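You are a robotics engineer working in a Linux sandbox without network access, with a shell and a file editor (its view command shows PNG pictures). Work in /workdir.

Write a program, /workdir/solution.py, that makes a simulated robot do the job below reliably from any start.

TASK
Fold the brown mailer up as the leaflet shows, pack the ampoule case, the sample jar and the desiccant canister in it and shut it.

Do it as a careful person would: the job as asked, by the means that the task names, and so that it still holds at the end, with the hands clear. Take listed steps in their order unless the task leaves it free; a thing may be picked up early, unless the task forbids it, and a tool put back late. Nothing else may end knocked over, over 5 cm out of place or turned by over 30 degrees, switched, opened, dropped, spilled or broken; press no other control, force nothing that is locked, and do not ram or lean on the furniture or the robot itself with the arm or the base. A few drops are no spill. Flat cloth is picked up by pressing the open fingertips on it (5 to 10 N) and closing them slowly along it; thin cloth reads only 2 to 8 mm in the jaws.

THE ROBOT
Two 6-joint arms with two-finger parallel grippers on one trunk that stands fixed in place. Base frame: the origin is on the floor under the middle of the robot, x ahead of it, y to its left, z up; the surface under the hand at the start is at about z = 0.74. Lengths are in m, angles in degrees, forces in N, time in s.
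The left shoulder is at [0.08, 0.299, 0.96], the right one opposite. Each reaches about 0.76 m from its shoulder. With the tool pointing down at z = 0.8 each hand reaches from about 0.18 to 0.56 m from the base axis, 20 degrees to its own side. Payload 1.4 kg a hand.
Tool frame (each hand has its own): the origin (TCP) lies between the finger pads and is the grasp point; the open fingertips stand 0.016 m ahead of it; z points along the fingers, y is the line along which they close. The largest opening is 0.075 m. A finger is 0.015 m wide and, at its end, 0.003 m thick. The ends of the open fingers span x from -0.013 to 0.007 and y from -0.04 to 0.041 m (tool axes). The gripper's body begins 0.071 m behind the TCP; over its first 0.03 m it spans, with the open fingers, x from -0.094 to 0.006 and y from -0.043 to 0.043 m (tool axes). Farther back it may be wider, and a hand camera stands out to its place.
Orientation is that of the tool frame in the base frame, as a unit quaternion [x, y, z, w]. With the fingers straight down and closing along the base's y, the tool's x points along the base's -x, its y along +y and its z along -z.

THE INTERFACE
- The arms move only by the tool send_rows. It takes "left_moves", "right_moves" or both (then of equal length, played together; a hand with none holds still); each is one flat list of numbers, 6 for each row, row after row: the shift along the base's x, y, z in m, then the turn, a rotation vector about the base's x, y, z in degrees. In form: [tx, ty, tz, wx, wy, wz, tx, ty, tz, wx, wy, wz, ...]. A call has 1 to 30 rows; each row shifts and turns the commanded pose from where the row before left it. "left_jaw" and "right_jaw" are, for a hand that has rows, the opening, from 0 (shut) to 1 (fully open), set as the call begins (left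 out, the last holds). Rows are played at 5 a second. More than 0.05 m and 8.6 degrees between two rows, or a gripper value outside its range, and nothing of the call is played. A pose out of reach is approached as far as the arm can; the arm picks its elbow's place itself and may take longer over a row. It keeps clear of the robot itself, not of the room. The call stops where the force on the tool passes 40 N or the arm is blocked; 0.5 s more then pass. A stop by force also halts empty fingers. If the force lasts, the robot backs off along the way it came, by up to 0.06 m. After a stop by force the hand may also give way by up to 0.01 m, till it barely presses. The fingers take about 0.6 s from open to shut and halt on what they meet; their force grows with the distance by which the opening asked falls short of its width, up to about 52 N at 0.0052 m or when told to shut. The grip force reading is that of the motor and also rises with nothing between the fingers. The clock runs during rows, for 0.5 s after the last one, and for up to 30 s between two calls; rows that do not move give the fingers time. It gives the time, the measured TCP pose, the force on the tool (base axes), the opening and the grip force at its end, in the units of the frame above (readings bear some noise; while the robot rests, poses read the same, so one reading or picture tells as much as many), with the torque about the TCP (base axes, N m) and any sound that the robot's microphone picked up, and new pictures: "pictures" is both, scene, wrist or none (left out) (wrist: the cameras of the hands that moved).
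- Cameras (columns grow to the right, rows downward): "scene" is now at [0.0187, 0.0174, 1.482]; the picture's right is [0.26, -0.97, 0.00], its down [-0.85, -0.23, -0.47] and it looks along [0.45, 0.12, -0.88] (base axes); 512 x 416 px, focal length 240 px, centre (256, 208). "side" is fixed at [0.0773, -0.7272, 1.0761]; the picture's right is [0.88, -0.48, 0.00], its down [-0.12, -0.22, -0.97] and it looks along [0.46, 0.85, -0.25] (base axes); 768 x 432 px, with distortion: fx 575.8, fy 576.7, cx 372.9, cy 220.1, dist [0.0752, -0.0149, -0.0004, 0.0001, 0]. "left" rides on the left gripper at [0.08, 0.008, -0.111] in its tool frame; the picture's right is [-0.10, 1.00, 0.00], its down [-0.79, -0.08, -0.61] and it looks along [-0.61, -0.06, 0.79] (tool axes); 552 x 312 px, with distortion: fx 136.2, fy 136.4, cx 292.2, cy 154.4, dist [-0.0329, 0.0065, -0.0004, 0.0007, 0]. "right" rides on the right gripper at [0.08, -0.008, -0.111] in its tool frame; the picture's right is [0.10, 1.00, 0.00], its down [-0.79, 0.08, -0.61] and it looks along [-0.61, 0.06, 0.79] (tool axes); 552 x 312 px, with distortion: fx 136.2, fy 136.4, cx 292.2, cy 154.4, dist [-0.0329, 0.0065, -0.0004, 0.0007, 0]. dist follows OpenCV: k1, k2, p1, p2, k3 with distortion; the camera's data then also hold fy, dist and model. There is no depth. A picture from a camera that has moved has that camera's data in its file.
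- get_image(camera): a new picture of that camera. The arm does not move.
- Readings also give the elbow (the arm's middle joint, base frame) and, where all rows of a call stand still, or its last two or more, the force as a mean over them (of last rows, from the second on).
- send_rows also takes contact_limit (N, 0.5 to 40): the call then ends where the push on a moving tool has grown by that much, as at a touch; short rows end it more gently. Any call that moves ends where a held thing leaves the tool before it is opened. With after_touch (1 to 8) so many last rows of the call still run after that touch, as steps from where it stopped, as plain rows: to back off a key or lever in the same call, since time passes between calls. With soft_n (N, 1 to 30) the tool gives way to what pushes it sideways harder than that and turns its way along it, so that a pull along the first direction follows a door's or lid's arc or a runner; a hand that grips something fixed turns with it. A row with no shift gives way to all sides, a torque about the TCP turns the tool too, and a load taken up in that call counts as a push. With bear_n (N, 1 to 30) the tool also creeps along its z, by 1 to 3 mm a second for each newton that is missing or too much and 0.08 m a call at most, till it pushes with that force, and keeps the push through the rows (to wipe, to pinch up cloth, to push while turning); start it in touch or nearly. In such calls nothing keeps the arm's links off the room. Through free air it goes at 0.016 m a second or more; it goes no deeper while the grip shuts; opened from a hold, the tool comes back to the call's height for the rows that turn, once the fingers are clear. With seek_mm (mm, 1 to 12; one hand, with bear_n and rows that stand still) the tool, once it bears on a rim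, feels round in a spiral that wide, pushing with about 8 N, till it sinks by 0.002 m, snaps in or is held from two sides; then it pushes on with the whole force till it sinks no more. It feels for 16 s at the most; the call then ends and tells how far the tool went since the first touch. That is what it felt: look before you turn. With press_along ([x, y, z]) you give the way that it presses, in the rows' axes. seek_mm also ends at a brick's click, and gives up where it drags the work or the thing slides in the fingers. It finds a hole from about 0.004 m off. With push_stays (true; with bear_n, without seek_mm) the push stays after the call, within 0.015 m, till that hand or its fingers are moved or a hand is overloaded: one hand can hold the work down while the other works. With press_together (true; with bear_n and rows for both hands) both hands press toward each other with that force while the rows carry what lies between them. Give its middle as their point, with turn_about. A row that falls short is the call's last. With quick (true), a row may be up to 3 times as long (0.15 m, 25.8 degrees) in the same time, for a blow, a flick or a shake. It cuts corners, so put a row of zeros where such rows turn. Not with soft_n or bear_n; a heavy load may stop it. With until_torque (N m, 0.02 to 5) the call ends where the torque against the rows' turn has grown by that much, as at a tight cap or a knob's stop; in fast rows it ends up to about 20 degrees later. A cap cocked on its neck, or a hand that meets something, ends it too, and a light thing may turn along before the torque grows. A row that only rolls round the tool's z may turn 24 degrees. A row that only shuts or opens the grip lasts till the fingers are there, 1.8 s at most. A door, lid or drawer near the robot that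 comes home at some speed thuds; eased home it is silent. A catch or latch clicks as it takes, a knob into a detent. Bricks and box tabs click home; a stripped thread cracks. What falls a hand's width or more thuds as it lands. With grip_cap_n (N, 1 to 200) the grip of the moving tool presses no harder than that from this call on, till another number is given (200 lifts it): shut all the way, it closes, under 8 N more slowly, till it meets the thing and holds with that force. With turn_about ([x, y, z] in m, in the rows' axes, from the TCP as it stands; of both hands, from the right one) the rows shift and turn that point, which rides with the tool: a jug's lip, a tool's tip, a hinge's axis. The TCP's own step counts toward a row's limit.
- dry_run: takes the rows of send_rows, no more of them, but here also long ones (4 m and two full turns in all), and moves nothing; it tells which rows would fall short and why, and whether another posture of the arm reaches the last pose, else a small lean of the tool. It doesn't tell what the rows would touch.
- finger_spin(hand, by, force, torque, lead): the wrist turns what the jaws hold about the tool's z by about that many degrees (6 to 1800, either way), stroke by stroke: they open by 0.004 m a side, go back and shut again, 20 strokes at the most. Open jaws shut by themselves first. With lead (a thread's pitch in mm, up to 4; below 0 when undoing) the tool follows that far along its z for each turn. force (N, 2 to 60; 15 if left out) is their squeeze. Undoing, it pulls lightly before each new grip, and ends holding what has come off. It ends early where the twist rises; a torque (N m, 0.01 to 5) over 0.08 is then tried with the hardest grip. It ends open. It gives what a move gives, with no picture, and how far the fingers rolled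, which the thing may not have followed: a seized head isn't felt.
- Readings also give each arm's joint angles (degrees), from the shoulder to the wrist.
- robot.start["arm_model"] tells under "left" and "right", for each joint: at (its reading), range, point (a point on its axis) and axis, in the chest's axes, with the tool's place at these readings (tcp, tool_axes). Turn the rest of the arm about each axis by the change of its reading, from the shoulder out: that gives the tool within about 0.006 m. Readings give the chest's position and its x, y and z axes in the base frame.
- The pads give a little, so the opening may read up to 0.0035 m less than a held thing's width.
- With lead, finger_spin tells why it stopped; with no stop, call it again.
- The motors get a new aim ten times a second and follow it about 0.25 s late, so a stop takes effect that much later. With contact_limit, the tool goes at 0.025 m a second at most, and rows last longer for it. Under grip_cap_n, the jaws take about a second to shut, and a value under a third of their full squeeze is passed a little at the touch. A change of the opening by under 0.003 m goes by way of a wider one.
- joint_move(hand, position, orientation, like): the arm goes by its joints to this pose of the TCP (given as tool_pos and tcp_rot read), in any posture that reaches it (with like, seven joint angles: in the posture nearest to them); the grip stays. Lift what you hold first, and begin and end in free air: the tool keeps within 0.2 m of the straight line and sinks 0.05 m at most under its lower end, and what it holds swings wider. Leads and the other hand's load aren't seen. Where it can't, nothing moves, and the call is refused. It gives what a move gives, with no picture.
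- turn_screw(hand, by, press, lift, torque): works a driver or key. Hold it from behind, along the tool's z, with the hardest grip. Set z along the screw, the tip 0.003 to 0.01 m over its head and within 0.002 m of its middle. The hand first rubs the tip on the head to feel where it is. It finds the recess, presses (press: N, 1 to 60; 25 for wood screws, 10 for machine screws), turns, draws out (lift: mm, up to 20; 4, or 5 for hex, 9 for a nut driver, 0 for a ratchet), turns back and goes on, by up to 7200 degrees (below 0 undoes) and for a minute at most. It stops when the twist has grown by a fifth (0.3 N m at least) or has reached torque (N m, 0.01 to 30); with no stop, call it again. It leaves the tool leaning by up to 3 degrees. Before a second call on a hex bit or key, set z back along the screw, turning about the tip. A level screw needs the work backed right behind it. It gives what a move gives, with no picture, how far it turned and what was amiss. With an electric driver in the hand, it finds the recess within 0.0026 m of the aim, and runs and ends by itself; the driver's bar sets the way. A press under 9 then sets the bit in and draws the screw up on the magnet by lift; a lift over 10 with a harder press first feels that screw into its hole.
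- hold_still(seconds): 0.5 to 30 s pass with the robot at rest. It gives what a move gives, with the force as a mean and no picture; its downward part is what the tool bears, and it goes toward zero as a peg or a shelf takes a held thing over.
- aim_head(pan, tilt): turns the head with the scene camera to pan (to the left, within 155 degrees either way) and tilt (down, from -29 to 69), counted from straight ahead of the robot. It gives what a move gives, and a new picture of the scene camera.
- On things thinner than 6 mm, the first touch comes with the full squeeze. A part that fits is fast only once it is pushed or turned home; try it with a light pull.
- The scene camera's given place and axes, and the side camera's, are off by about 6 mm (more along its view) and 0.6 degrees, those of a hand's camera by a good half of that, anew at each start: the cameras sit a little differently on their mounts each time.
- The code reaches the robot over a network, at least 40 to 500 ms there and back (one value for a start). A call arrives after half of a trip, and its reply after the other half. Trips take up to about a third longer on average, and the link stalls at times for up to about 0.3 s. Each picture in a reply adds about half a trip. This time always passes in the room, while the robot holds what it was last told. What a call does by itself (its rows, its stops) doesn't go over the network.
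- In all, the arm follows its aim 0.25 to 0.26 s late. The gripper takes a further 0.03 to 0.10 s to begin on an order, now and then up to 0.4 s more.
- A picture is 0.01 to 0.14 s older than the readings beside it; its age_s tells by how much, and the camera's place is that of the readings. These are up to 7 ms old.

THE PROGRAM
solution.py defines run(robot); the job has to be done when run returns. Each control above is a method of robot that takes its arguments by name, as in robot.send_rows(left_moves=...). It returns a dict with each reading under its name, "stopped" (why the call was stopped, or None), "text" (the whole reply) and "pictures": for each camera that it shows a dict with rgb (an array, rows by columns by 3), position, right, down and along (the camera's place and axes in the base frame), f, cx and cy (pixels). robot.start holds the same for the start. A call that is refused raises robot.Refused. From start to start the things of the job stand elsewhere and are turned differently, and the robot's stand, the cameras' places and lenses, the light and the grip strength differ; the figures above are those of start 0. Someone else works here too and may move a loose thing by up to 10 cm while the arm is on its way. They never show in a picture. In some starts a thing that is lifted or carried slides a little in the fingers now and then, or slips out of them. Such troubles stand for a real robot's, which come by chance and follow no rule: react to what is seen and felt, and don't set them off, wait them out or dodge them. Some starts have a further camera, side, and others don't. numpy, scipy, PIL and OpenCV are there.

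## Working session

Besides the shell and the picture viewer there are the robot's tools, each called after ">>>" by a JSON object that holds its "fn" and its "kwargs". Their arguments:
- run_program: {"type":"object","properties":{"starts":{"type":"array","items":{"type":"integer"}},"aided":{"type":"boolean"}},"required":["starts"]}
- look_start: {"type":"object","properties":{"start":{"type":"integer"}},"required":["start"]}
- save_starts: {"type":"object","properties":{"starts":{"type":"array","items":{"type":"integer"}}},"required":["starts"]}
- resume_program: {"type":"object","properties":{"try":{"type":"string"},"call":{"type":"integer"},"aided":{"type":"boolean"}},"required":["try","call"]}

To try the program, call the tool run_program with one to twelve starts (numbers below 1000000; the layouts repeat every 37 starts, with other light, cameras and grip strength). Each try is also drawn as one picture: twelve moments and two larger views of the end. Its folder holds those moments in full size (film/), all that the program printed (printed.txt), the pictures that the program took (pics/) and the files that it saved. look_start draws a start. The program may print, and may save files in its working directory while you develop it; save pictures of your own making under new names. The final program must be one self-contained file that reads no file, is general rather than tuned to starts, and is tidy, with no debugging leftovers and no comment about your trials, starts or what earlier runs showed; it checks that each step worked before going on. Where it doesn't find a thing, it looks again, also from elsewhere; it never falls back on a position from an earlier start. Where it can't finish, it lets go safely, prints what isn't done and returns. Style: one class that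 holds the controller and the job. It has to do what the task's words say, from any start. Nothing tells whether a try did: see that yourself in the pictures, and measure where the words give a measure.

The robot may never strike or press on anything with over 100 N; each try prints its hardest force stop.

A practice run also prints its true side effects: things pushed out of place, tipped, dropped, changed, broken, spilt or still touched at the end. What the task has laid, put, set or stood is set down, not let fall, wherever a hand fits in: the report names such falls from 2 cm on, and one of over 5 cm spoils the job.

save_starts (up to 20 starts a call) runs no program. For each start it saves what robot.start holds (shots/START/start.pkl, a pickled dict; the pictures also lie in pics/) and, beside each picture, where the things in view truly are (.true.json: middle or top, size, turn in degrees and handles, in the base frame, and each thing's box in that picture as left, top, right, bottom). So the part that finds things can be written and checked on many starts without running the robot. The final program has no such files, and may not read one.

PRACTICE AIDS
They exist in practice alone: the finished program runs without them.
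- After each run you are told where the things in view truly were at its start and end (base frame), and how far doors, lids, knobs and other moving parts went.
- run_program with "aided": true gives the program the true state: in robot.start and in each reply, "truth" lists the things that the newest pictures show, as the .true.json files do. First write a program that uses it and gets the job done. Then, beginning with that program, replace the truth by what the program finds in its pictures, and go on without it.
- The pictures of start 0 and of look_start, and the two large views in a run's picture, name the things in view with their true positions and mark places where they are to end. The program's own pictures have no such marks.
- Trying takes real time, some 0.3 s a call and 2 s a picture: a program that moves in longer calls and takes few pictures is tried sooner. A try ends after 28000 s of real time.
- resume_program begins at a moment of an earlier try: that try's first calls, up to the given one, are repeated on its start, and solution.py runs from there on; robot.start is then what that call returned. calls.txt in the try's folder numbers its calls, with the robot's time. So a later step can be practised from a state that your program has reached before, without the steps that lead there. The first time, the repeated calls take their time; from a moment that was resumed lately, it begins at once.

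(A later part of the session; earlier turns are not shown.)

```bash
cd /workdir; cat p0.py p1.py
```

```text
"""Fold a roll-end mailer, pack it and shut it.  Lengths are in mm, angles in degrees, forces in N."""
import itertools
import re

import cv2
import numpy as np
from scipy.ndimage import map_coordinates
from scipy.spatial.distance import cdist
from scipy.spatial.transform import Rotation

inv, norm = np.linalg.inv, np.linalg.norm
TABLE = 740.0
FREE = np.zeros(3)                                            # no force

# ---------------------------------------------------------------- geometry


def rot(vector):
    return cv2.Rodrigues(np.radians(np.asarray(vector, float)))[0]


def rotvec(matrix):
    return Rotation.from_matrix(matrix[:3, :3]).as_rotvec(degrees=True)


def pose(position=(0, 0, 0), matrix=np.eye(3)):
    out = np.eye(4)
    out[:3, :3], out[:3, 3] = matrix, position
    return out


def nudge(six):
    return pose(six[:3], rot(six[3:]))


def about(point, vector):
    matrix = rot(vector)
    return pose(point - matrix @ point, matrix)


def apply(frame, points):
    return np.asarray(points, float) @ frame[:3, :3].T + frame[:3, 3]


def shifted(frame, shift):
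    return pose(frame[:3, 3] + shift, frame[:3, :3])


def on_table(place):
    """The frame at (x, y, yaw)."""
    return pose((place[0], place[1], TABLE), rot((0, 0, place[2])))


def way(frame, force=(0, 0, 0)):
    """A frame as a waypoint."""
    return frame[:3, 3], frame[:3, :3], force


def blend(a, b, t):
    return pose(a[:3, 3] + t * (b[:3, 3] - a[:3, 3]), rot(t * rotvec(b @ inv(a))) @ a[:3, :3])


def wrap(angle):
    return (angle + 180) % 360 - 180


def cosd(angle):
    return np.cos(np.radians(angle))


def sind(angle):
    return np.sin(np.radians(angle))


def atand(y, x):
    return np.degrees(np.arctan2(y, x))


def ramp(value, low, high):
    return np.clip((value - low) / (high - low), 0, 1)


def attitude(heading, pitch=0, lean=0):
    """Hand whose camera looks along heading; pitch swings its tip ahead, lean swings it to the left."""
    return rot((0, 0, heading)) @ rot((lean, 0, 0)) @ rot((0, 180 - pitch, 0))


def project(picture, points):
    """Pixels of points given in the camera's frame."""
    depth = np.maximum(points[..., 2], 1e-3)
    a, b = points[..., 0] / depth, points[..., 1] / depth
    if 'dist' in picture:
        k1, k2, p1, p2, k3 = picture['dist']
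        r = np.minimum(a * a + b * b, 8)
        s = 1 + r * (k1 + r * (k2 + r * k3))
        a, b = a * s + 2 * p1 * a * b + p2 * (r + 2 * a * a), b * s + p1 * (r + 2 * b * b) + 2 * p2 * a * b
    return np.stack([picture['f'] * a + picture['cx'], picture.get('fy', picture['f']) * b + picture['cy']], -1)


def sample(image, pixels, outside=np.nan):
    return map_coordinates(image, [pixels[..., 1], pixels[..., 0]], order=1, cval=outside)


# ---------------------------------------------------------------- the arms

HANDS = ('left', 'right')
SIDE, OTHER = {'left': 1, 'right': -1}, {'left': 'right', 'right': 'left'}
TIP = pose((1, -0.7, 16))                                     # middle of the fingertips in the tool frame
UPPER, FORE, FORE_BEND = 264.0, np.hypot(245, 60), atand(60, 245)
STIFFNESS = np.radians([80, 70, 80, 16, 16, 10]) * 1000       # N mm per degree
FRICTION = np.array([0.3, 0.72, 0.52, 0.48, 0.52, 0.45])      # degrees by which each joint trails
FLEX = 0.09                                                   # give of the links, as a share of the joints'
MOST_GIVE = 140                                               # a hand that trails by more counts as blocked
LOWEST, HIGHEST = np.array([-148, -88, 2, -88, 2, -118]), np.array([173, 118, 175, 88, 178, 118])
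# A finger's outline as its camera sees it: height along the tool, thickness, slanted edge.
FINGER = np.array([[12, 6, 0, -6, -12, -20, -28, -36, -44],
                   [3.22, 4.19, 5.25, 6.31, 7.55, 10.74, 14.08, 17.43, 20.77],
                   [-7.28, -12.69, -17.86, -21.71, -25.56, -30.65, -35.86, -41.87, -47.39]]).T
# Points on the outline of the shut fingers, from their tips.
SHUT = np.array([(x, s * np.interp(-z, -FINGER[:, 0], FINGER[:, 1]), z - 16) for z in range(16, -45, -2) for s in (1, -1)
                 for x in (5, np.interp(-z, -FINGER[:, 0], FINGER[:, 2]) - 1)])


def forward(hand, angles):
    """Tool pose, and a point on and the direction of each joint's axis."""
    s = SIDE[hand]
    points = np.array([[60, 300 * s, 920], [80, 300 * s, 960], [80, 300 * s, 1224], [325, 300 * s, 1284],
                       [399, 300 * s, 1284], [399, 300 * s, 1284]], float)
    axes = np.array([[0, 0, -s], [0, 1, 0], [0, 1, 0], [0, 1, 0], [0, 0, s], [-s, 0, 0]], float)
    frame = np.eye(4)
    for i, angle in enumerate(angles - np.array([0, 0, 90, 0, 90, 0])):
        step = about(points[i], axes[i] * angle)
        points[i], axes[i] = apply(frame, points[i]), frame[:3, :3] @ axes[i]
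        frame = frame @ step
    return frame @ pose((565.4, 300 * s, 1240), rot((0, 90, 0))), points, axes


def inverse(hand, tool):
    """Joint angles for a tool pose, and how much reach is left."""
    s, x, z = SIDE[hand], tool[:3, 0], tool[:3, 2]
    wrist = tool[:3, 3] - 166.4 * z - 44 * x - (60, 300 * s, 960)
    azimuth = atand(wrist[1], wrist[0])
    out, across = np.array([cosd(azimuth), sind(azimuth), 0]), np.array([-sind(azimuth), cosd(azimuth), 0])
    link = z - across * (z @ across)
    link /= norm(link)
    down = np.cross(across, link)
    r, h = (wrist - 74 * link) @ out - 20, (wrist - 74 * link)[2]
    span = min(np.hypot(r, h), UPPER + FORE - 4)
    rise = atand(h, r) + np.degrees(np.arccos(np.clip((UPPER ** 2 + span ** 2 - FORE ** 2) / (2 * UPPER * span), -1, 1)))
    q2 = 90 - rise
    q3 = 90 + FORE_BEND - q2 - atand(h - UPPER * sind(rise), r - UPPER * cosd(rise))
    q4 = wrap(90 - atand(link[2], link @ out) - q2 - q3)
    q5 = 90 + s * np.degrees(np.arcsin(z @ across))
    q6 = -s * atand(np.cross(down, x) @ z, down @ x)
    return np.array([-s * azimuth, q2, q3, q4, q5, q6]), UPPER + FORE - np.hypot(r, h)


def arm_spheres(hand, angles, gap=0):
    """Centres and radii of spheres that cover the hand and the arm."""
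    def chain(a, b, count):
        return list(np.linspace(a, b, count))

    tool, joints, axes = forward(hand, angles)
    parts = chain((-44, 0, -112, 35), (-44, 0, -200, 35), 4) + chain((0, 0, -125, 10), (60, 8 * SIDE[hand], -122, 10), 4)
    for s in (1, -1):
        parts += chain((0, s * (gap / 2 + 1), 10, 7), (-22, s * (gap / 2 + 8), -52, 24), 5)
        parts += chain((-14, 26 * s, -88, 22), (-76, 26 * s, -88, 22), 3)
    parts = np.array(parts + [(88, 8 * SIDE[hand], -121, 20)])
    parts[:, :3] = apply(tool, parts[:, :3])
    links = ([joints[4] + 52 * SIDE[hand] * axes[4]] + chain(joints[4], joints[3], 3) + chain(joints[3], joints[2], 6)
             + chain(joints[2], joints[1], 6))
    return np.vstack([parts, np.c_[links, [40] * len(links)]])


def stretch(hand, places):
    """How far places lie from the upright axis of an arm's shoulder."""
    return np.hypot(places[..., 0] - 60, places[..., 1] - 300 * SIDE[hand])


def bearing(hand, place):
    return atand(place[1] - 300 * SIDE[hand], place[0] - 60)


def apart(a, b):
    """The room between two sets of spheres."""
    return (cdist(a[:, :3], b[:, :3]) - a[:, 3:] - b[:, 3]).min()


# The plate on which the arms stand.
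PLATE_MIDDLE, PLATE_HALF = np.array([45, 0, 817]), np.array([122, 425, 30])

# ---------------------------------------------------------------- the mailer
# Its frame: origin under the middle of the floor, u along its length, v toward the lid, z up.

CARD = 3.0
MIDDLE = np.array([0, 55, 0])                                 # of the flat blank
SPOTS = [(0, -80), (0, 245)] + [(s * u, v) for s in (1, -1) for u, v in   # where it may be pressed
                                ((185, 0), (122, 0), (70, -80), (55, 20), (112, 80), (50, 140), (100, 175), (50, 238))]
WALLS = ('front', 'back')
LINE = 30                                                     # the u at which the front and back walls are worked
SPRING = 1.15                                                 # N mm that each mm of a crease bears


def make_panels():
    """name: (parent, point on its crease, crease direction, anticlockwise outline) in the flat blank."""
    def both(half):
        return half + [(-u, v) for u, v in half[::-1] if u]

    panels = {'floor': (None, None, None, both([(93.3, -54), (93.3, 54)])),
              'front': ('floor', (0, -54), (-1, 0), both([(0, -101.5), (7, -104.4), (10, -111.3), (90, -111.3), (90, -54)])),
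              'back': ('floor', (0, 54), (1, 0), both([(90, 54), (90, 112.2)])),
              'lid': ('back', (0, 112.2), (1, 0), both([(82, 112.2), (82, 216.8)])),
              'tuck': ('lid', (0, 216.8), (1, 0), both([(77, 216.8), (77, 250), (72, 262.5), (59, 268)]))}
    ear = [(90, 56.5), (135, 57), (138, 60), (138, 94), (118, 108.5), (90, 109.5)]
    wing = [(82, 113), (96, 118), (110, 130), (121, 146), (130, 165), (130, 193), (82, 209)]
    inner = [(158, -51), (213.5, -48.5), (213.5, -38), (216.5, -36), (216.5, -20), (213.5, -18)]
    for hand, s in (('left', -1), ('right', 1)):
        for name, parent, outline in (
                ('front ear', 'front', [(u, -v) for u, v in ear[:1] + ear[:0:-1]]), ('back ear', 'back', ear),
                ('wing', 'lid', wing), ('outer', 'floor', [(93.3, -56), (151.3, -54.5), (151.3, 54.5), (93.3, 56)]),
                ('rim', hand + ' outer', [(151.3, -51.5), (158, -51), (158, 51), (151.3, 51.5)]),
                ('inner', hand + ' rim', inner + [(u, -v) for u, v in inner[::-1]])):
            panels[hand + ' ' + name] = (parent, (s * outline[0][0], 0), (0, -s), [(s * u, v) for u, v in outline[::s]])
    return panels


PANELS = make_panels()
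NAMES = list(PANELS)


def radius_of(name, points):
    """How far points of the flat blank lie from a panel's crease."""
    _, point, (a, b), _ = PANELS[name]
    return (np.asarray(points) - point) @ (-b, a)


LENGTH = {name: np.ptp(np.array(outline)[abs(radius_of(name, outline)) < 0.1] @ axis)
          for name, (parent, _, axis, outline) in PANELS.items() if parent}


def make_blank():
    """A map of which panel lies where, points along the panels' edges, and which creases carry which panel."""
    chart = np.full((800, 900), -1, np.int16)
    edges, carried = [], np.eye(len(NAMES), dtype=bool)
    for k, (parent, _, _, outline) in enumerate(PANELS.values()):
        outline = np.array(outline, float)
        cv2.fillPoly(chart, [np.round((outline + (225, 120)) * 2).astype(np.int32)], k)
        if parent:
            carried[k] |= carried[NAMES.index(parent)]
        for a, b in zip(outline, np.roll(outline, -1, 0)):
            length = norm(b - a)
            along = (b - a) / length
            edges += [[k, *(a + t * along), along[1], -along[0]]
                      for t in np.linspace(2.5, length - 2.5, max(int(length / 5), 1)) if length > 6]
    return chart, np.array(edges), carried


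CHART, EDGES, CARRIED = make_blank()
CORNERS = np.array([(u, v, CARD / 2, 1) for _, _, _, outline in PANELS.values() for u, v in outline])
CORNER_PANEL = np.array([k for k, (_, _, _, outline) in enumerate(PANELS.values()) for _ in outline])


def panel_frames(box, angles):
    """Where each panel's part of the flat blank has gone."""
    frames = [box]
    for (parent, point, axis, _), angle in zip(list(PANELS.values())[1:], angles):
        frames.append(frames[NAMES.index(parent)] @ about(np.r_[point, CARD / 2], np.r_[axis, 0] * angle))
    return np.array(frames)


def panel_at(points):
    """The number of the panel at each of these points of the flat blank, or -1."""
    cell = np.clip(np.round((points[..., :2] + (225, 120)) * 2), 0, (899, 799)).astype(int)
    return CHART[cell[..., 1], cell[..., 0]]


def hinge_at(point, outward, rising=(0, 0, 1)):
    """A frame on a crease: x runs out along the unfolded panel, y the way it is folded."""
    return pose(point, np.array([outward, rising, np.cross(outward, rising)], float).T)


def around(hinge, angle, radius, matrix, back=0, push=0, grip=0):
    """A waypoint behind a panel at that angle, pushing it on, and toward its crease with grip."""
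    frame = hinge @ pose(matrix=rot((0, 0, angle)))
    return apply(frame, (radius, -back, 0)), matrix, frame[:3, :3] @ (-grip, push, 0)


def leaning(lean):
    """A hand beside the mailer that lies across; its fingers lean toward the front wall."""
    return attitude(180, 0, lean)


def on_line(v, z, lean):
    return (LINE, v, z), leaning(lean)


def first_hit(frames, eye, points):
    """For rays from the eye through points: where they first meet card, as a share of the way to the point."""
    best = np.full(len(points), np.inf)
    for k, frame in enumerate(inv(frames)):
        a, ray = apply(frame, eye), (points - eye) @ frame[:3, :3].T
        t = (CARD / 2 - a[2]) / np.where(abs(ray[:, 2]) < 1e-6, 1e-6, ray[:, 2])
        best = np.where((panel_at(a + t[:, None] * ray) == k) & (t > 0), np.minimum(best, t), best)
    return best


# ---------------------------------------------------------------- the things to pack
# Length, width, the height at which it is looked for, and its place in the mailer.

THINGS = {'ampoule case': (70, 30, 16, (40, 0)), 'desiccant canister': (30, 30, 11, (-10, -20)),
          'sample jar': (37, 37, 21, (-37, 16))}
LIKELY, SURE = 0.55, 0.75                                     # scores of a match
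PITCH, PITCHES = 12, (12, 0, 25, 35, 43, 49, -12, -25)        # of the hand that packs, and of one that sets aside


def holding(pitch):
    """The fingertips that hold a thing, in the frame of the spot on which it stands."""
    return pose((pitch / 6 - 4, 0, 4 + 7 * abs(sind(pitch))), attitude(0, pitch))


def standing(tip):
    """The place of the thing that these fingertips hold."""
    return np.r_[apply(tip, (-4, 0, -8))[:2], atand(-tip[1, 0], -tip[0, 0])]


def hovering(tip):
    """From where the hand's camera sees the spot of these fingertips past the fingers."""
    return tip @ pose((-24, 0, -64))


# ---------------------------------------------------------------- what is estimated
# Per arm: joint offsets, base, tool and camera mount; the head camera; one picture's own error; the mailer.

ARM = {'left': slice(0, 24), 'right': slice(24, 48)}
HEAD, SHOT, BOX, CREASES = slice(48, 54), slice(54, 60), slice(60, 63), slice(63, 62 + len(NAMES))
INDEX = {name: CREASES.start + k for k, name in enumerate(NAMES[1:])}
ARM_MEAN = [0, 0.5, 0.8, 0, 0, 0] + [0, 0, 0, 0, -0.9, 0] + [0, 0, -2, 0, 0, 0] + [0] * 6
ARM_SPREAD = [0.4, 0.5, 0.5, 2, 1.6, 1.6] + [10, 3, 3, 0.4, 0.4, 0.4] + [1, 1, 1, 0.3, 0.3, 1] + [2.5, 2.5, 5] + [0.25] * 3
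SHOT_SPREAD = [0.7] * 3 + [0.2] * 3
CAMERAS = ('scene',) + HANDS
# Postures in which the arms get to know themselves: aside, height, heading, pitch, lean and gap.
POSTURES = ((130, 130, 0, 10, 10, 75), (110, 65, 0, 0, 42, 40), (170, 70, 60, 20, 0, 20))
# Places from which the hands look for a thing that the head does not see: x, y and heading.
OUTLOOKS = ((330, 170, 100), (330, 200, 0), (400, 280, 10), (330, 150, -40))
# The part of the bench that is mapped: its middle, half its size, and the size of a cell.
BENCH = ((480, 0), (360, 680), 4)


def cells(middle, half, size):
    """The points of a level grid."""
    axes = [m + size * np.arange(-int(h / size), int(h / size) + 1) for m, h in zip(middle, half)]
    return np.stack(np.meshgrid(*axes, indexing='ij'), -1).astype(float)


def patch(u0, u1, v0, v1):
    """Points all over a level rectangle."""
    return np.array([(u, v, 0) for u in np.linspace(u0, u1, 9) for v in np.linspace(v0, v1, 9)])


def signed_distance(taken):
    """How far each cell of the bench lies outside the taken ones."""
    return BENCH[2] * (cv2.distanceTransform(1 - taken, cv2.DIST_L2, 5) - cv2.distanceTransform(taken, cv2.DIST_L2, 5))


def brownness(tone):
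    """1 for card, -1 for what is not, 0 for what is hidden, too dark to tell or may lie on card."""
    red, yellow, light = np.moveaxis(tone, -1, 0)
    card = np.minimum(ramp(red, 0.12, 0.3), ramp(yellow, -0.04, 0.12))
    return np.nan_to_num((2 * card - 1) * np.maximum(ramp(light, -1.0, -0.6), ramp(card, 0.7, 1) * ramp(light, -1.6, -1.3))
                         * (1 - ramp(yellow, 0.55, 0.7)))


class Packer:
    def __init__(self, robot):
        self.robot, self.now = robot, robot.start
        self.x = np.r_[ARM_MEAN, ARM_MEAN, np.zeros(CREASES.stop - 48)]
        self.cov = np.diag(np.r_[ARM_SPREAD, ARM_SPREAD, [5] * 3, [0.5] * 3, SHOT_SPREAD, 8, 8, 2,
                                 [0.3] * len(INDEX)] ** 2)
        self.mount = {h: inv(self.read(h)) @ self.stated(self.now['pictures'][h]) for h in HANDS}
        self.sent, self.aim, self.angles, self.slack = {}, {}, {}, {}
        self.jaw = {hand: 75 for hand in HANDS}
        self.adrift = set()                                   # hands whose last command the robot changed
        self.clicks = 0
        self.things, self.put, self.pressed, self.locked = {}, {}, set(), set()
        self.room = self.footing = self.spare = None          # charts of the bench
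        self.across = self.straight = None                    # the two places at which the mailer is worked on
        for hand in HANDS:
            self.restart(hand)

    # ------------------------------------------------------------ readings and estimates

    def read(self, hand):
        return pose(1000 * np.array(self.now[hand + '_tool_pos']),
                    Rotation.from_quat(self.now[hand + '_tcp_rot']).as_matrix())

    def gap(self, hand):
        return 1000 * self.now[hand + '_finger_gap']

    @staticmethod
    def stated(picture):
        axes = np.array([picture[k] for k in ('right', 'down', 'along')]).T
        return pose(1000 * np.array(picture['position']), Rotation.from_matrix(axes).as_matrix())

    def arm_errors(self, hand, x):
        e, base = x[ARM[hand]], np.array([60, 300 * SIDE[hand], 920])
        return e[:6], pose(e[6:9]) @ about(base, e[9:12]), nudge(e[12:18]), nudge(e[18:])

    def tool(self, hand, angles, x):
        offsets, base, tool, _ = self.arm_errors(hand, x)
        return base @ forward(hand, angles + offsets)[0] @ tool

    def tip(self, hand):
        """Where the fingertips really are."""
        return self.tool(hand, inverse(hand, self.read(hand))[0] - FLEX * self.strain(hand), self.x) @ TIP

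    def strain(self, hand):
        """How far a load holds each joint back from its command."""
        return inverse(hand, self.sent[hand])[0] - self.slack[hand] - inverse(hand, self.read(hand))[0]

    @staticmethod
    def levers(hand, angles):
        tool, points, axes = forward(hand, angles)
        return np.cross(axes, (tool @ TIP)[:3, 3] - points)

    def effort(self, hand):
        """The force with which the fingertips push, in the mailer's frame."""
        levers = self.levers(hand, inverse(hand, self.read(hand))[0]) / (STIFFNESS * FRICTION)[:, None]
        return np.linalg.lstsq(levers, self.strain(hand) / FRICTION, rcond=None)[0] @ self.box()[:3, :3]

    def where(self, hand, frame=np.eye(4)):
        """The fingertips in a frame that is given in the mailer's."""
        return (inv(self.box() @ frame) @ self.tip(hand))[:3, 3]

    def motor_angles(self, hand, tip):
        offsets, base, tool, _ = self.arm_errors(hand, self.x)
        angles, reach = inverse(hand, inv(base) @ tip @ inv(tool @ TIP))
        return angles - offsets, reach

    def spheres(self, hand, tip, gap=0):
        return arm_spheres(hand, inverse(hand, tip @ inv(TIP))[0], gap)

    def box(self, x=None):
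        return on_table((self.x if x is None else x)[BOX])

    def crease(self, name):
        return self.x[INDEX[name]]

    def card(self):
        """Small spheres along the edges of the panels that stand up."""
        frames = panel_frames(self.box(), self.x[CREASES])[EDGES[:, 0].astype(int)]
        points = np.einsum('nij,nj->ni', frames[:, :3, :2], EDGES[:, 1:3]) + frames[:, :3, 3]
        return np.c_[points, np.full(len(points), CARD)][points[:, 2] > TABLE + 10]

    def assume(self, part, mean, spread):
        """Forget what was known of a part of the estimate and start it anew."""
        if isinstance(part, str):
            part = slice(INDEX[part], INDEX[part] + 1)
        self.x[part] = mean
        self.cov[part, :] = self.cov[:, part] = 0
        self.cov[part, part] = np.diag(np.broadcast_to(np.square(spread), self.x[part].shape))

    def assume_at(self, box):
        self.assume(BOX, (box[0, 3], box[1, 3], atand(box[1, 0], box[0, 0])), (5, 5, 3))

    # ------------------------------------------------------------ pictures

    def shoot(self, camera):
        """A picture, its colours relative to the bench's, and the readings that go with it."""
        if camera not in self.now['pictures']:
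            self.now['pictures'].update(self.robot.get_image(camera=camera)['pictures'])
        picture = self.now['pictures'][camera]
        rgb = cv2.GaussianBlur(picture['rgb'].astype(np.float32), (5, 5), 0.6)
        red, green, blue = np.moveaxis(np.log(rgb + 4), -1, 0)
        tone = np.dstack([red - green, green - blue, green])
        lit = tone[(tone[..., 2] > 4.1) & (tone[..., 1] > -0.1)]
        tone -= np.median(lit[lit[:, 0] < np.percentile(lit[:, 0], 5) + 0.07], 0)
        return dict(picture, name=camera, tone=tone, brown=rgb[..., 0] - rgb[..., 1], light=rgb.mean(2),
                    angles=inverse(camera, self.read(camera))[0] if camera in HANDS else None,
                    robot=np.vstack([self.spheres(h, self.tip(h), self.gap(h)) for h in HANDS]))

    def camera(self, picture, x=None):
        x, name = self.x if x is None else x, picture['name']
        if name not in HANDS:
            return self.stated(picture) @ nudge(x[HEAD]) @ nudge(x[SHOT])
        return (self.tool(name, picture['angles'], x) @ TIP @ nudge(x[SHOT]) @ inv(TIP)
                @ self.mount[name] @ nudge(x[ARM[name]][18:]))

    def from_above(self, picture, grid, height=0):
        """The picture's colours on a level grid; nan where the robot is in the way."""
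        camera = self.camera(picture)
        eye, points = camera[:3, 3], np.dstack([grid, np.full(grid.shape[:2], TABLE + height)])
        local = apply(inv(camera), points)
        pixels = np.where(local[..., 2:] > 0.3 * norm(local, axis=2)[..., None], project(picture, local), -9)
        tone = cv2.remap(picture['tone'], pixels.astype(np.float32), None, cv2.INTER_LINEAR, borderValue=[np.nan] * 3)
        rays = points[::3, ::3] - eye
        centres, radii = picture['robot'][:, :3] - eye, picture['robot'][:, 3] + 12 * (picture['name'] == 'scene')
        around_eye = norm(centres, axis=1) < 45
        limits = np.sqrt((centres[~around_eye] ** 2).sum(1) - radii[~around_eye] ** 2)
        hidden = ((rays / norm(rays, axis=2)[..., None]) @ centres[~around_eye].T > limits).any(2)
        for level in (PLATE_MIDDLE[2] + PLATE_HALF[2], PLATE_MIDDLE[2] - PLATE_HALF[2]):
            crossing = eye + rays * ((level - eye[2]) / rays[..., 2:])
            hidden |= (abs(crossing - PLATE_MIDDLE) < PLATE_HALF + 5).all(2)
        tone[cv2.resize(hidden.astype(np.float32), grid.shape[1::-1]) > 0.3] = np.nan
        return tone

    # ------------------------------------------------------------ finding the mailer by its area

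    def view(self, picture, grid):
        """What is needed to compare the mailer's model with a picture."""
        tone = self.from_above(picture, grid)
        brown = brownness(tone)
        weight = ramp(brown, 0.3, 0.9)
        shade = np.nan_to_num(tone[..., 2])
        return dict(eye=self.camera(picture)[:3, 3], grid=grid, brown=brown, weight=weight,
                    shade=weight * (shade - np.average(shade, weights=weight + 1e-9)))

    @staticmethod
    def paint(view, frames):
        """Which panel each cell of a view should show, counted from 1."""
        eye, grid = view['eye'], view['grid']
        labels = np.zeros(grid.shape[:2], np.uint8)
        corners = np.einsum('nij,nj->ni', frames[CORNER_PANEL, :3], CORNERS)
        flat = eye[:2] + (corners - eye)[:, :2] * ((eye[2] - TABLE) / np.maximum(eye[2] - corners[:, 2:], 15))
        flat = np.round((flat - grid[0, 0])[:, ::-1] * 16 / (grid[1, 0, 0] - grid[0, 0, 0])).astype(np.int32)
        middles = np.array([np.bincount(CORNER_PANEL, c) for c in corners.T]).T / np.bincount(CORNER_PANEL)[:, None]
        for k in np.argsort(middles[:, 2] - 0.2 * norm((middles - eye)[:, :2], axis=1)):
            cv2.fillPoly(labels, [flat[CORNER_PANEL == k]], int(k) + 1, shift=4)
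        return labels

    def match(self, views, x):
        """How well the model covers just the card, with each panel evenly shaded."""
        frames, score = panel_frames(self.box(x), x[CREASES]), 0
        for view in views:
            labels = self.paint(view, frames)
            inside = labels > 0
            count, shade = (np.bincount(labels[inside], view[key][inside], 1) for key in ('weight', 'shade'))
            score += view['brown'][inside].sum() + 6 * (shade ** 2 / (count + 20)).sum()
        return score

    def agreement(self, view):
        """The share of the model's area that the picture confirms."""
        brown = view['brown'][self.paint(view, panel_frames(self.box(), self.x[CREASES])) > 0]
        return brown.clip(0).sum() / (abs(brown).sum() + 50)

    def scan(self, views, ranges):
        """Improve the estimate one number at a time, each within its range; gives the score and the estimate."""
        x = self.x.copy()
        for i, (low, high) in ranges.items():
            x[i] = x[i] if low - 3 < x[i] < high + 3 else (low + high) / 2
        for share in (1, 1, 0.25):
            for i, (low, high) in ranges.items():
                span = share * (high - low)
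                values = np.linspace(max(low, x[i] - span), min(high, x[i] + span), int(np.clip(span / 7, 6, 16)))
                values = np.r_[x[i], values]
                scores = [self.match(views, np.r_[x[:i], value, x[i + 1:]]) for value in values]
                x[i] = values[np.argmax(scores)]
        return max(scores), x

    def search(self, picture, turn=180):
        """Look for the mailer, in the shape that it is believed to have, all over the bench."""
        view = self.view(picture, cells((420, 60), (560, 640), 5))
        x, best = self.x.copy(), (-np.inf, None)
        for yaw in self.x[BOX][2] + np.arange(-turn, turn, 5):
            x[BOX] = 420, 60, yaw
            shape = self.paint(view, panel_frames(self.box(x), x[CREASES]))[56:-56, 72:-72] > 0
            scores = cv2.matchTemplate(view['brown'].astype(np.float32), shape.astype(np.float32), cv2.TM_CCORR)
            i, j = np.unravel_index(scores.argmax(), scores.shape)
            best = max(best, (scores[i, j], (420 + 5 * (i - 56), 60 + 5 * (j - 72), wrap(yaw))))
        self.x[BOX] = best[1]

    def inspect(self, *guesses, cameras=CAMERAS, spread=4):
        """Find the mailer anew, in the best of some guesses at its shape; each gives the ranges of some creases."""
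        pictures = [self.shoot(camera) for camera in cameras]
        for last in (False, True):
            grid = cells(apply(self.box(), MIDDLE)[:2], (300, 300), 2.5)
            views = [self.view(picture, grid) for picture in pictures]
            near = {i: (self.x[i] - d, self.x[i] + d) for i, d in zip(np.r_[BOX], (14, 14, 7))}
            found = [self.scan(views, {**near, **{INDEX[name]: guess[name] for name in guess}}) for guess in guesses or [{}]]
            self.x = max(found, key=lambda option: option[0])[1]
            at_limit = any(min(self.x[i] - low, high - self.x[i]) < 0.5 for i, (low, high) in near.items())
            if self.agreement(views[0]) > 0.85 and (last or not at_limit):
                self.assume(BOX, self.x[BOX], (spread, spread, 1.5))
                for name in set().union(*guesses):
                    self.assume(name, self.crease(name), 3)
                if sum(map(self.fit_card, pictures)):
                    return
            if not last:
                self.search(pictures[0])
        raise RuntimeError('the mailer is not seen as expected')
```

```bash
cd /workdir; cat p2.py p3.py p4.py
```

```text
    # ------------------------------------------------------------ fitting edges

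    def twists(self, frame_of, x, parts):
        """How a frame moves with each number of the estimate."""
        out, back = np.zeros((6, len(x))), inv(frame_of(x))
        for i in np.r_[parts]:
            step = frame_of(x + 0.01 * np.eye(len(x))[i]) @ back
            out[:, i] = 100 * np.r_[step[:3, 3], step[2, 1], step[0, 2], step[1, 0]]
        return out

    @staticmethod
    def edge_motion(picture, camera, points, along, outward):
        """Pixels of edge points, the edge's normals there, and how a twist moves them along these."""
        back = inv(camera)
        pixels, *moved = [project(picture, apply(back, points + 0.1 * d)) for d in (0, along, outward, *np.eye(3))]
        tangent, out, *shifts = 10 * (np.array(moved) - pixels)
        normal = tangent[:, ::-1] * (1, -1) / (norm(tangent, axis=1)[:, None] + 1e-9)
        normal *= np.sign((normal * out).sum(1))[:, None]
        gain = (np.array(shifts) * normal).sum(2).T
        return pixels, normal, gain, np.c_[gain, np.cross(points, gain)]

    def card_edges(self, picture, x):
        """The mailer's outline as the picture should show it."""
        camera, frames = self.camera(picture, x), panel_frames(self.box(x), x[CREASES])
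        eye, panel = camera[:3, 3], EDGES[:, 0].astype(int)
        u, v, up, origin = frames[panel][:, :3].transpose(2, 0, 1)
        middle = origin + EDGES[:, 1:2] * u + EDGES[:, 2:3] * v + CARD / 2 * up
        outward = EDGES[:, 3:4] * u + EDGES[:, 4:5] * v
        hidden_cut = ((eye - middle) * outward).sum(1) < 0
        points = middle + up * (CARD / 2 * hidden_cut * np.sign(((eye - middle) * up).sum(1)))[:, None]
        pixels, normal, gain, motion = self.edge_motion(picture, camera, points, np.cross(up, outward), outward)
        pixel = gain / ((gain * gain).sum(1)[:, None] + 1e-9)
        seen = (apply(inv(camera), points)[:, 2] > 30) & np.isfinite(sample(picture['light'], pixels))
        keep = np.flatnonzero(seen)
        behind, beside, within = (first_hit(frames, eye, middle[keep] + k * pixel[keep]) for k in (1.5, 4, -2))
        keep = keep[np.isinf(behind) & np.isinf(beside) & np.isfinite(within)]
        parts = (ARM[picture['name']] if picture['name'] in HANDS else HEAD, SHOT)
        twists = self.twists(self.box, x, BOX) - self.twists(lambda y: self.camera(picture, y), x, parts)
        jacobian = motion[keep] @ twists
        for k, (_, point, axis, _) in enumerate(list(PANELS.values())[1:], 1):
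            spin = np.radians(frames[k][:3, :2] @ axis)
            twist = np.r_[np.cross(apply(frames[k], (*point, CARD / 2)), spin), spin]
            jacobian[:, CREASES.start + k - 1] = motion[keep] @ twist * CARRIED[panel[keep], k]
        return pixels[keep], normal[keep], jacobian

    def finger_edges(self, picture, x):
        """The open fingers' outline as their own camera should show it."""
        hand, half = picture['name'], self.gap(picture['name']) / 2
        z, thick, slant = FINGER.T
        lines = []
        for s in (1, -1):
            for line, out in ((np.c_[6 + 0 * z, s * (half + thick), z], s), (np.c_[slant, s * half + 0 * z, z], -s)):
                lines += [(p, line[-1] - line[0], (0, out, 0)) for p in line]
            lines += [((5, s * (half + 0.8), 16), (0, 1, 0), (0, 0, 1))] * 4
        points, along, outward = np.array(lines, float).transpose(1, 0, 2)

        def mount(y):
            return self.mount[hand] @ nudge(y[ARM[hand]][18:])

        pixels, normal, _, motion = self.edge_motion(picture, mount(x), points + (0, -0.7, 0), along, outward)
        return pixels, normal, -motion @ self.twists(mount, x, np.r_[ARM[hand]][18:])

    @staticmethod
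    def edge_offsets(image, light, pixels, normal, reach):
        """How far out along each normal the image falls most steeply; nan where no edge shows."""
        steps = np.arange(-reach.max() - 1.5, reach.max() + 1.51, 0.25)
        line = pixels[:, None] + steps[None, :, None] * normal[:, None]
        profile, steps = sample(image, line), steps[6:-6]
        fall = np.nan_to_num(profile[:, :-12] - profile[:, 12:])
        if light is not None:
            shade = sample(light, line, 0)
            fall[np.minimum(shade[:, :-12], shade[:, 12:]) < 0.4 * np.nanmedian(shade[:, 0])] = 0
        best = (fall * np.exp(-0.5 * (steps / reach[:, None]) ** 2) * (abs(steps) <= reach[:, None])).argmax(1)
        peak = fall[np.arange(len(best)), best]
        weight = np.clip(fall - 0.6 * peak[:, None], 0, None) * (abs(np.arange(len(steps)) - best[:, None]) < 8)
        return np.where(peak > 12, (weight * steps).sum(1) / (weight.sum(1) + 1e-9), np.nan)

    def fit(self, picture, edges, image, light=None, noise=1.0):
        """Refine the estimate until the edges lie where the picture has them; gives whether enough of them do."""
        self.assume(SHOT, 0, np.array(SHOT_SPREAD) * (1 if picture['name'] in HANDS else 0.25))
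        prior, x = inv(self.cov), self.x.copy()
        for share in (1, 0.7, 0.45, 0.3, 0.15, 0.05):
            pixels, normal, jacobian = edges(picture, x)
            if len(pixels) < 10:
                return False
            spread = np.sqrt(((jacobian @ self.cov) * jacobian).sum(1))
            reach = np.clip(2 + 2.5 * share * np.minimum(spread, 10), 2.5, None)
            offsets = self.edge_offsets(image, light, pixels, normal, reach)
            found = np.isfinite(offsets)
            a, b, scale = jacobian[found], offsets[found], reach[found] / 4
            step = np.zeros(len(x))
            for width in (3, 2, 1, 1, 1):
                weight = 1 / (1 + ((b - a @ step) / (width * scale)) ** 2) / noise ** 2
                information = prior + a.T @ (a * weight[:, None])
                step = np.linalg.solve(information, a.T @ (weight * b) - prior @ (x - self.x))
            x += step
        close = (abs(b - a @ step) < 1).sum()
        self.last_fit = close, found.sum(), len(pixels)
        if close < max(15, 0.5 * found.sum()):
            return False
        self.x, self.cov = x, inv(information)
        self.cov = (self.cov + self.cov.T) / 2
        return True

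    def fit_card(self, picture):
        return self.fit(picture, self.card_edges, picture['brown'], picture['light'])

    def fit_fingers(self, picture):
        return self.fit(picture, self.finger_edges, -picture['light'], noise=0.5)

    # ------------------------------------------------------------ finding the things and the free bench

    def spot(self, picture, name, grid):
        """The best match for a thing on a grid: its score and its (x, y, yaw)."""
        length, width, height, _ = THINGS[name]
        tone, size = self.from_above(picture, grid, height), grid[1, 0, 0] - grid[0, 0, 0]
        seen = np.isfinite(tone[..., 0]).astype(np.float32)
        red, yellow, light = np.moveaxis(np.nan_to_num(tone), -1, 0)
        blue = ramp(-yellow, 0.25, 0.45)
        colour = {'ampoule case': np.maximum(blue, ramp(red - 1.5 * yellow, 0.08, 0.2) * ramp(light, -1.0, -0.7)),
                  'desiccant canister': 1.2 * ramp(yellow, 0.42, 0.65) * ramp(red, 0.35, 0.5),
                  'sample jar': ramp(-light, 0.45, 0.8) * (1 - ramp(red, 0.2, 0.27) * ramp(yellow, 0.03, 0.1))}[name]
        ground = np.maximum((abs(red) < 0.1) & (abs(yellow) < 0.13), (red > 0.17) & (yellow > 0.08)) * (1 - colour).clip(0)
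        offsets, best = cells((0, 0), (54, 54), size), (-np.inf, None, None)

        def mean(values, kernel):
            kernel = (kernel / kernel.sum()).astype(np.float32)
            return cv2.filter2D(values, -1, kernel, borderType=cv2.BORDER_CONSTANT)

        for yaw in range(0, 180, 12) if length > width else [0]:
            along, across = np.moveaxis(abs(offsets @ rot((0, 0, yaw))[:2, :2]), -1, 0)
            out = np.maximum(along - length / 2, across - width / 2) if length > width else np.hypot(along, across) - width / 2
            inside, ring = out < 0, (out > 5) & (out < 14)
            score = (mean(colour, inside) / (0.2 + 0.8 * mean(seen, inside))
                     - (mean(seen * (1 - ground) + 0.5 * colour, ring) + 0.02) / (mean(seen, ring) + 0.02))
            if length > width:
                score -= 0.5 * (1 - ramp(mean(blue, out < 3), 0.01, 0.05))
            peak = np.unravel_index(score.argmax(), score.shape)
            best = max(best, (score[peak], peak, yaw))
        score, peak, yaw = best
        along, across = np.moveaxis((grid - grid[peak]) @ rot((0, 0, yaw))[:2, :2], -1, 0)
        window = (abs(along) < length / 2 + 5) & (abs(across) < width / 2 + 6)
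        if seen[window].mean() < 0.97 or score < 0.3:
            return score - 0.1, np.r_[grid[peak], yaw]
        weights = colour[window] + 1e-9
        (xx, xy), (_, yy) = np.cov(grid[window].T, aweights=weights)
        return score, np.r_[np.average(grid[window], 0, weights), atand(2 * xy, xx - yy) / 2]

    def find(self, name, pictures, near=None, to_beat=LIKELY):
        """Look for a thing all over the bench or near a place, and note where it is if the score beats the given one."""
        grid = cells((460, 60), (340, 540), 3) if near is None else cells(near[:2], (150, 150), 1.5)
        score, place = max((self.spot(picture, name, grid) for picture in pictures), key=lambda found: found[0])
        if score > to_beat:
            self.things[name] = place
        return max(score, to_beat)

    def map_bench(self, pictures):
        """Chart how far each spot is from anything in the way, and how far inside the bench's near edge."""
        grid = cells(*BENCH)
        tones = np.array([self.from_above(picture, grid) for picture in pictures])
        seen, green = np.isfinite(tones[..., 0]), (abs(tones[..., 0]) < 0.09) & (abs(tones[..., 1]) < 0.11) & (tones[..., 2] > -0.7)
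        green = np.where(seen[0], green[0], green.any(0))
        green = cv2.morphologyEx(green.astype(np.uint8), cv2.MORPH_OPEN, np.ones((4, 4), np.uint8))
        _, labels, sizes, _ = cv2.connectedComponentsWithStats(green)
        green = np.isin(labels, 1 + np.flatnonzero(sizes[1:, 4] > 0.15 * sizes[1:, 4].max()))
        hull = cv2.approxPolyDP(cv2.convexHull(grid[green].astype(np.float32)), 12, True)[:, 0].astype(float)
        footing, beyond = np.full(green.shape, np.inf), np.zeros(green.shape, bool)
        for a, b in zip(hull, np.roll(hull, -1, 0)):
            inward = (b - a)[::-1] * (-1, 1) / norm(b - a)
            if a @ inward > 0:
                footing = np.minimum(footing, (grid - a) @ inward)
            else:
                beyond |= (grid - a) @ inward < 0
        taken = seen.any(0) & ~green & (footing > 32)
        view = self.view(pictures[0], grid)
        blank = self.paint(view, panel_frames(self.box(), self.x[CREASES])) > 0
        taken &= cv2.dilate(blank.astype(np.uint8), np.ones((9, 9), np.uint8)) == 0
        for name, place in self.things.items():
            taken &= norm(grid - place[:2], axis=2) > THINGS[name][0] / 2 + 26
        taken = cv2.morphologyEx((taken | beyond).astype(np.uint8), cv2.MORPH_OPEN, np.ones((3, 3), np.uint8))
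        self.room, self.footing = signed_distance(taken), np.minimum(footing, 1000)

    @staticmethod
    def charted(chart, points):
        """A chart's values at these points."""
        middle, half, size = BENCH
        cell = (np.asarray(points)[..., :2] - middle + half) / size
        return map_coordinates(chart, np.moveaxis(cell, -1, 0), order=1, mode='nearest')

    # ------------------------------------------------------------ moving

    def restart(self, hand):
        """Take the hand's present place as the one it was sent to."""
        self.sent[hand] = self.read(hand)
        self.angles[hand], self.slack[hand] = inverse(hand, self.sent[hand])[0], np.zeros(6)
        self.aim[hand] = (self.tip(hand), FREE)

    def at(self, point, matrix, force=FREE):
        """A waypoint given in the mailer's frame: fingertips there, pushing with that force."""
        box = self.box()
        return box @ pose(point, matrix), box[:3, :3] @ force

    def command(self, hand, tip, force):
        """The pose to send so that the soft, sticky joints bring the fingertips there and push with that force."""
        angles = self.motor_angles(hand, tip)[0]
        levers = self.levers(hand, angles)
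        give = (1 + FLEX) * levers @ force / STIFFNESS
        angles = angles + give / max(norm(np.radians(give) @ levers) / MOST_GIVE, 1)
        self.slack[hand] = np.clip(self.slack[hand] + 3 * (angles - self.angles[hand]), -FRICTION, FRICTION)
        self.angles[hand] = angles
        return forward(hand, np.clip(angles + self.slack[hand], LOWEST + 1, HIGHEST - 1))[0]

    def route(self, hand, waypoints, step):
        """The waypoints with enough others between them for one row each."""
        path, (a, pull) = [], self.aim[hand]
        for b, push in waypoints:
            count = int(max(norm(b[:3, 3] - a[:3, 3]) / step, norm(rotvec(b @ inv(a))) / 6.5, norm(push - pull) / 5) + 0.99)
            path += [(blend(a, b, t), pull + t * (push - pull)) for t in np.linspace(0, 1, max(count, 1) + 1)[1:]]
            a, pull = b, push
        return path

    def plan_rows(self, routes, rest, braced):
        """The rows for these routes, each with the number of its waypoint; a braced hand pushes against the other."""
        rows = []
        for i in range(max(map(len, routes.values())) + rest):
            goals = {}
            for hand, route in routes.items():
                self.aim[hand] = route[min(i, len(route) - 1)]
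                goals[hand] = self.command(hand, *self.aim[hand])
                if braced:
                    tip, press = self.aim[OTHER[hand]]
                    goals[OTHER[hand]] = self.command(OTHER[hand], tip, press - self.aim[hand][1] * (0.5, 0.5, 0))
            steps = {h: np.r_[(goal - self.sent[h])[:3, 3] / 1000, rotvec(goal @ inv(self.sent[h]))]
                     for h, goal in goals.items()}
            parts = 1 + int(max(max(norm(s[:3]) / 0.049, norm(s[3:]) / 8.5) for s in steps.values()))
            rows += parts * [(i, {h: s / parts for h, s in steps.items()})]
            self.sent.update(goals)
        return rows

    def send(self, rows, jaws, **options):
        """Play some rows; gives why they were stopped, or None."""
        self.jaw.update(jaws)
        options.update({h + '_moves': [float(v) for row in rows for v in row[h]] for h in rows[0]})
        options.update({h + '_jaw': float(np.clip(gap / 75, 0, 1)) for h, gap in jaws.items()})
        self.now = self.robot.send_rows(**options)
        self.clicks += (self.now.get('heard') or '').count('click')
        if self.now['stopped']:
            self.adrift.update(HANDS)
            for hand in HANDS:
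                self.restart(hand)
        for hand, shift, turn in re.findall(r'(left|right) hand out of reach.*?short by ([\d.]+) m and ([\d.]+)', self.now['text']):
            self.adrift.add(hand)
            if float(shift) > 0.012 or float(turn) > 5:
                self.restart(hand)
                raise RuntimeError(f'the {hand} hand fell short of its aim')
        return self.now['stopped']

    def move(self, paths, step=35, jaws=(), rest=0, braced=False, pictures='none', again=2, **options):
        """Take one or both hands through their waypoints; a stop that leaves the work undisturbed is got over."""
        routes = {hand: self.route(hand, waypoints, step) for hand, waypoints in paths.items()}
        rows = self.plan_rows(routes, rest, braced)
        holding = {h: [aim] for h, aim in self.aim.items() if h not in paths and aim[1].any()}
        for first in range(0, len(rows), 30):
            reason = self.send([row for _, row in rows[first:first + 30]], dict(jaws),
                               pictures=pictures if first + 30 >= len(rows) else 'none', **options)
            if not reason:
                continue
            row = re.search(r'row (\d+)', reason)
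            done = rows[min(first + int(row[1]) - 1, len(rows) - 1)][0] if row else 0
            remainder = {h: route[min(done, len(route) - 1):] for h, route in routes.items()}
            behind = max(norm((aims[0][0] - self.tip(h))[:3, 3]) for h, aims in {**remainder, **holding}.items())
            if not (again and row) or behind > 15 + step or 'blocked' in reason:
                raise RuntimeError(reason)
            if holding:
                self.move(holding, again=0)
            return self.move(remainder, step, jaws, rest, braced, pictures, again - 1, **options)

    def go(self, hand, waypoints, step=35, jaw=None, **options):
        """Take one hand through waypoints that are given in the mailer's frame."""
        self.move({hand: [self.at(*w) for w in waypoints]}, step, {} if jaw is None else {hand: jaw}, **options)

    def both(self, waypoints, step=20, jaw=None, **options):
        """Take both hands through waypoints; these come from a function of the hand."""
        self.move({h: [self.at(*w) for w in waypoints(h)] for h in HANDS}, step,
                  {} if jaw is None else dict.fromkeys(HANDS, jaw), **options)

    def grip(self, hands, gap, rows=3, **options):
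        """Work the jaws with the arms at rest."""
        reason = self.send([dict.fromkeys(hands, np.zeros(6))] * rows, dict.fromkeys(hands, gap), **options)
        if reason:
            raise RuntimeError(reason)

    def wait(self, seconds):
        self.now = self.robot.hold_still(seconds=seconds)

    def reaches(self, hand, tip, spare=12):
        """Whether the arm can take that pose and keep clear of its own plate."""
        angles, reach = self.motor_angles(hand, tip)
        if reach < spare or (angles < LOWEST + 5).any() or (angles > HIGHEST - 5).any():
            return False
        spheres = arm_spheres(hand, angles, 40)[:-6]
        return (norm((abs(spheres[:, :3] - PLATE_MIDDLE) - PLATE_HALF).clip(0), axis=1) - spheres[:, 3]).min() > 12

    def crossing(self, hand, start, end):
        """Poses from one to another, the wrist turning as its joints can."""
        a, b = self.motor_angles(hand, start)[0], self.motor_angles(hand, end)[0]
        count = int(max(abs(b - a).max() / 25, norm((end - start)[:3, 3]) / 40)) + 2
        return [start] + [pose(blend(start, end, t)[:3, 3], self.tool(hand, a + t * (b - a), self.x)[:3, :3])
                          for t in np.linspace(0, 1, count)[1:-1]] + [end]

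    def flight(self, hand, tip, lowest):
        """Waypoints up, over and down, as high as it takes to keep clear of the card."""
        here, card = self.aim[hand][0], self.card()
        for height in TABLE + np.arange(lowest, 240, 25):
            path = self.crossing(hand, *(shifted(f, (0, 0, max(height - f[2, 3], 0))) for f in (here, tip)))
            room = [apart(self.spheres(hand, frame, self.jaw[hand]), card) if len(card) else np.inf for frame in path]
            if min(room) >= min(15, room[0] - 3, room[-1] - 3):
                break
        rises, sinks = int(height > here[2, 3] + 1), int(height > tip[2, 3] + 1)
        return [(frame, FREE) for frame in path[:1] * 2 * rises + path[1:-1] + path[-1:] * 2 * sinks + [tip]]

    def fly(self, tips, height, jaw=None, **options):
        """Take hands to poses in the base frame, crossing at that height at least."""
        self.move({h: self.flight(h, tip, height) for h, tip in tips.items()}, 42,
                  {} if jaw is None else dict.fromkeys(tips, jaw), **options)

    def hop(self, hand, point, matrix, height, jaw=None, **options):
        self.fly({hand: self.at(point, matrix)[0]}, height, jaw, **options)

    def press(self, hand, spot, matrix, force):
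        """Come down on a spot with shut fingers, and keep pushing."""
        point = np.add(spot, (0, 0, 3 * abs(matrix[2, 1]) + 7 * abs(matrix[2, 0])))
        self.go(hand, [(point + (0, 0, z), matrix) for z in (25, 7, 0)] + [(point, matrix, (0, 0, -force))], 25, jaw=0)

    def release(self, hands, distance=30):
        """Stop pushing, and draw back: upright hands straight up, leaning ones along their fingers."""
        paths = {}
        for hand in hands:
            tip = self.aim[hand][0]
            back = np.array([0, 0, 1]) if tip[2, 2] < -0.8 else -tip[:3, 2]
            paths[hand] = [(tip, FREE), (shifted(tip, distance * back), FREE)]
        self.move(paths)

    def let_go(self):
        """After a setback: take the load off, open what grips and draw the low hands back."""
        self.move({h: [(self.tip(h), FREE)] for h in HANDS})
        for hand in HANDS:
            gripping = self.gap(hand) > self.jaw[hand] + 1
            self.grip([hand], self.gap(hand) + 16 * gripping, grip_cap_n=200)
        low = [hand for hand in HANDS if self.tip(hand)[2, 3] < TABLE + 190]
        if low:
            self.release(low, 45)

    def settle(self, hands):
        """In free air, make sure of the commands of hands that were stopped or fell short."""
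        for hand in self.adrift.intersection(hands):
            self.restart(hand)
            self.now = self.robot.joint_move(hand=hand, position=self.now[hand + '_tool_pos'],
                                             orientation=self.now[hand + '_tcp_rot'], like=self.now[hand + '_joint angles'])
            self.adrift.remove(hand)

    def park(self, hands, **options):
        """Take hands out of the way, and out of the head camera's view."""
        self.fly({h: pose((330, 292 * SIDE[h], TABLE + 320), attitude(0, 28)) for h in hands}, 190, **options)
        self.settle(hands)

    def stand_by(self, hands=HANDS, height=130):
        """Take hands beside the mailer, where their cameras see it."""
        box = self.box()
        x, y = np.clip(box[:2, 3], (350, -40), (450, 130))
        self.fly({h: pose((x, y + SIDE[h] * (170 + 120 * max(SIDE[h] * box[1, 1], 0)), TABLE + height),
                          attitude(-60 * SIDE[h], 10)) for h in hands}, 110, pictures='both')
        self.settle(hands)

    def until(self, what, done, step, check, tries=3):
        """Repeat a step until a check shows that it has worked."""
        for _ in range(tries):
            if done():
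                return
            try:
                step()
                check()
            except RuntimeError as setback:
                print(f'Setback with {what}: {setback}')
                self.let_go()
                check()
        if not done():
            raise RuntimeError(f'could not manage {what}')

    # ------------------------------------------------------------ feeling and bending panels

    def frame(self, name, changes=()):
        """A panel's frame in the mailer's, with some creases at other angles than now."""
        changes = dict(changes)
        return panel_frames(np.eye(4), [changes.get(n, self.crease(n)) for n in INDEX])[NAMES.index(name)]

    @staticmethod
    def standoff(name, spot, matrix):
        """How far behind a spot of a panel the tips of shut fingers are when the fingers touch it."""
        outline = SHUT @ matrix.T
        over = panel_at(outline + (*spot[:2], 0)) == NAMES.index(name)
        over[:4] = True
        return outline[over, 2].max()

    def behind(self, name, angle, spot, matrix, push=0, crease=None):
        """A waypoint with the shut fingers at a spot of a panel's outside, when its crease, or another, is at that angle."""
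        frame = self.frame(name, {crease or name: angle})
        return apply(frame, (*spot, -self.standoff(name, spot, frame[:3, :3].T @ matrix))), matrix, push * frame[:3, 2]

    def felt(self, hand, name, angle):
        """The angle, near the given one, at which a panel lies against the fingers."""
        for _ in range(4):
            tip = inv(self.box() @ self.frame(name, {name: angle})) @ self.tip(hand)
            angle += atand(tip[2, 3] + self.standoff(name, tip[:2, 3], tip[:3, :3]), radius_of(name, tip[:2, 3]))
        return angle

    def bend(self, hand, name, angle, goal, spot, matrix, stride=25):
        """Push a panel round its crease in strides, each with the force that the last one showed to be needed."""
        needed, extra = SPRING * LENGTH[name] / radius_of(name, spot), 0
        for _ in range(int((goal - angle) / stride) + 5):
            aim = min(angle + stride, goal + 2)
            self.go(hand, [self.behind(name, a, spot, matrix, needed + extra) for a in np.linspace(angle, aim, 4)[1:]],
                    15, braced=True)
            angle = self.felt(hand, name, aim)
            extra = np.clip(self.effort(hand) @ self.frame(name, {name: angle})[:3, 2] - needed, -1.5, 12)
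            if angle > goal - 3:
                break
        return angle
```

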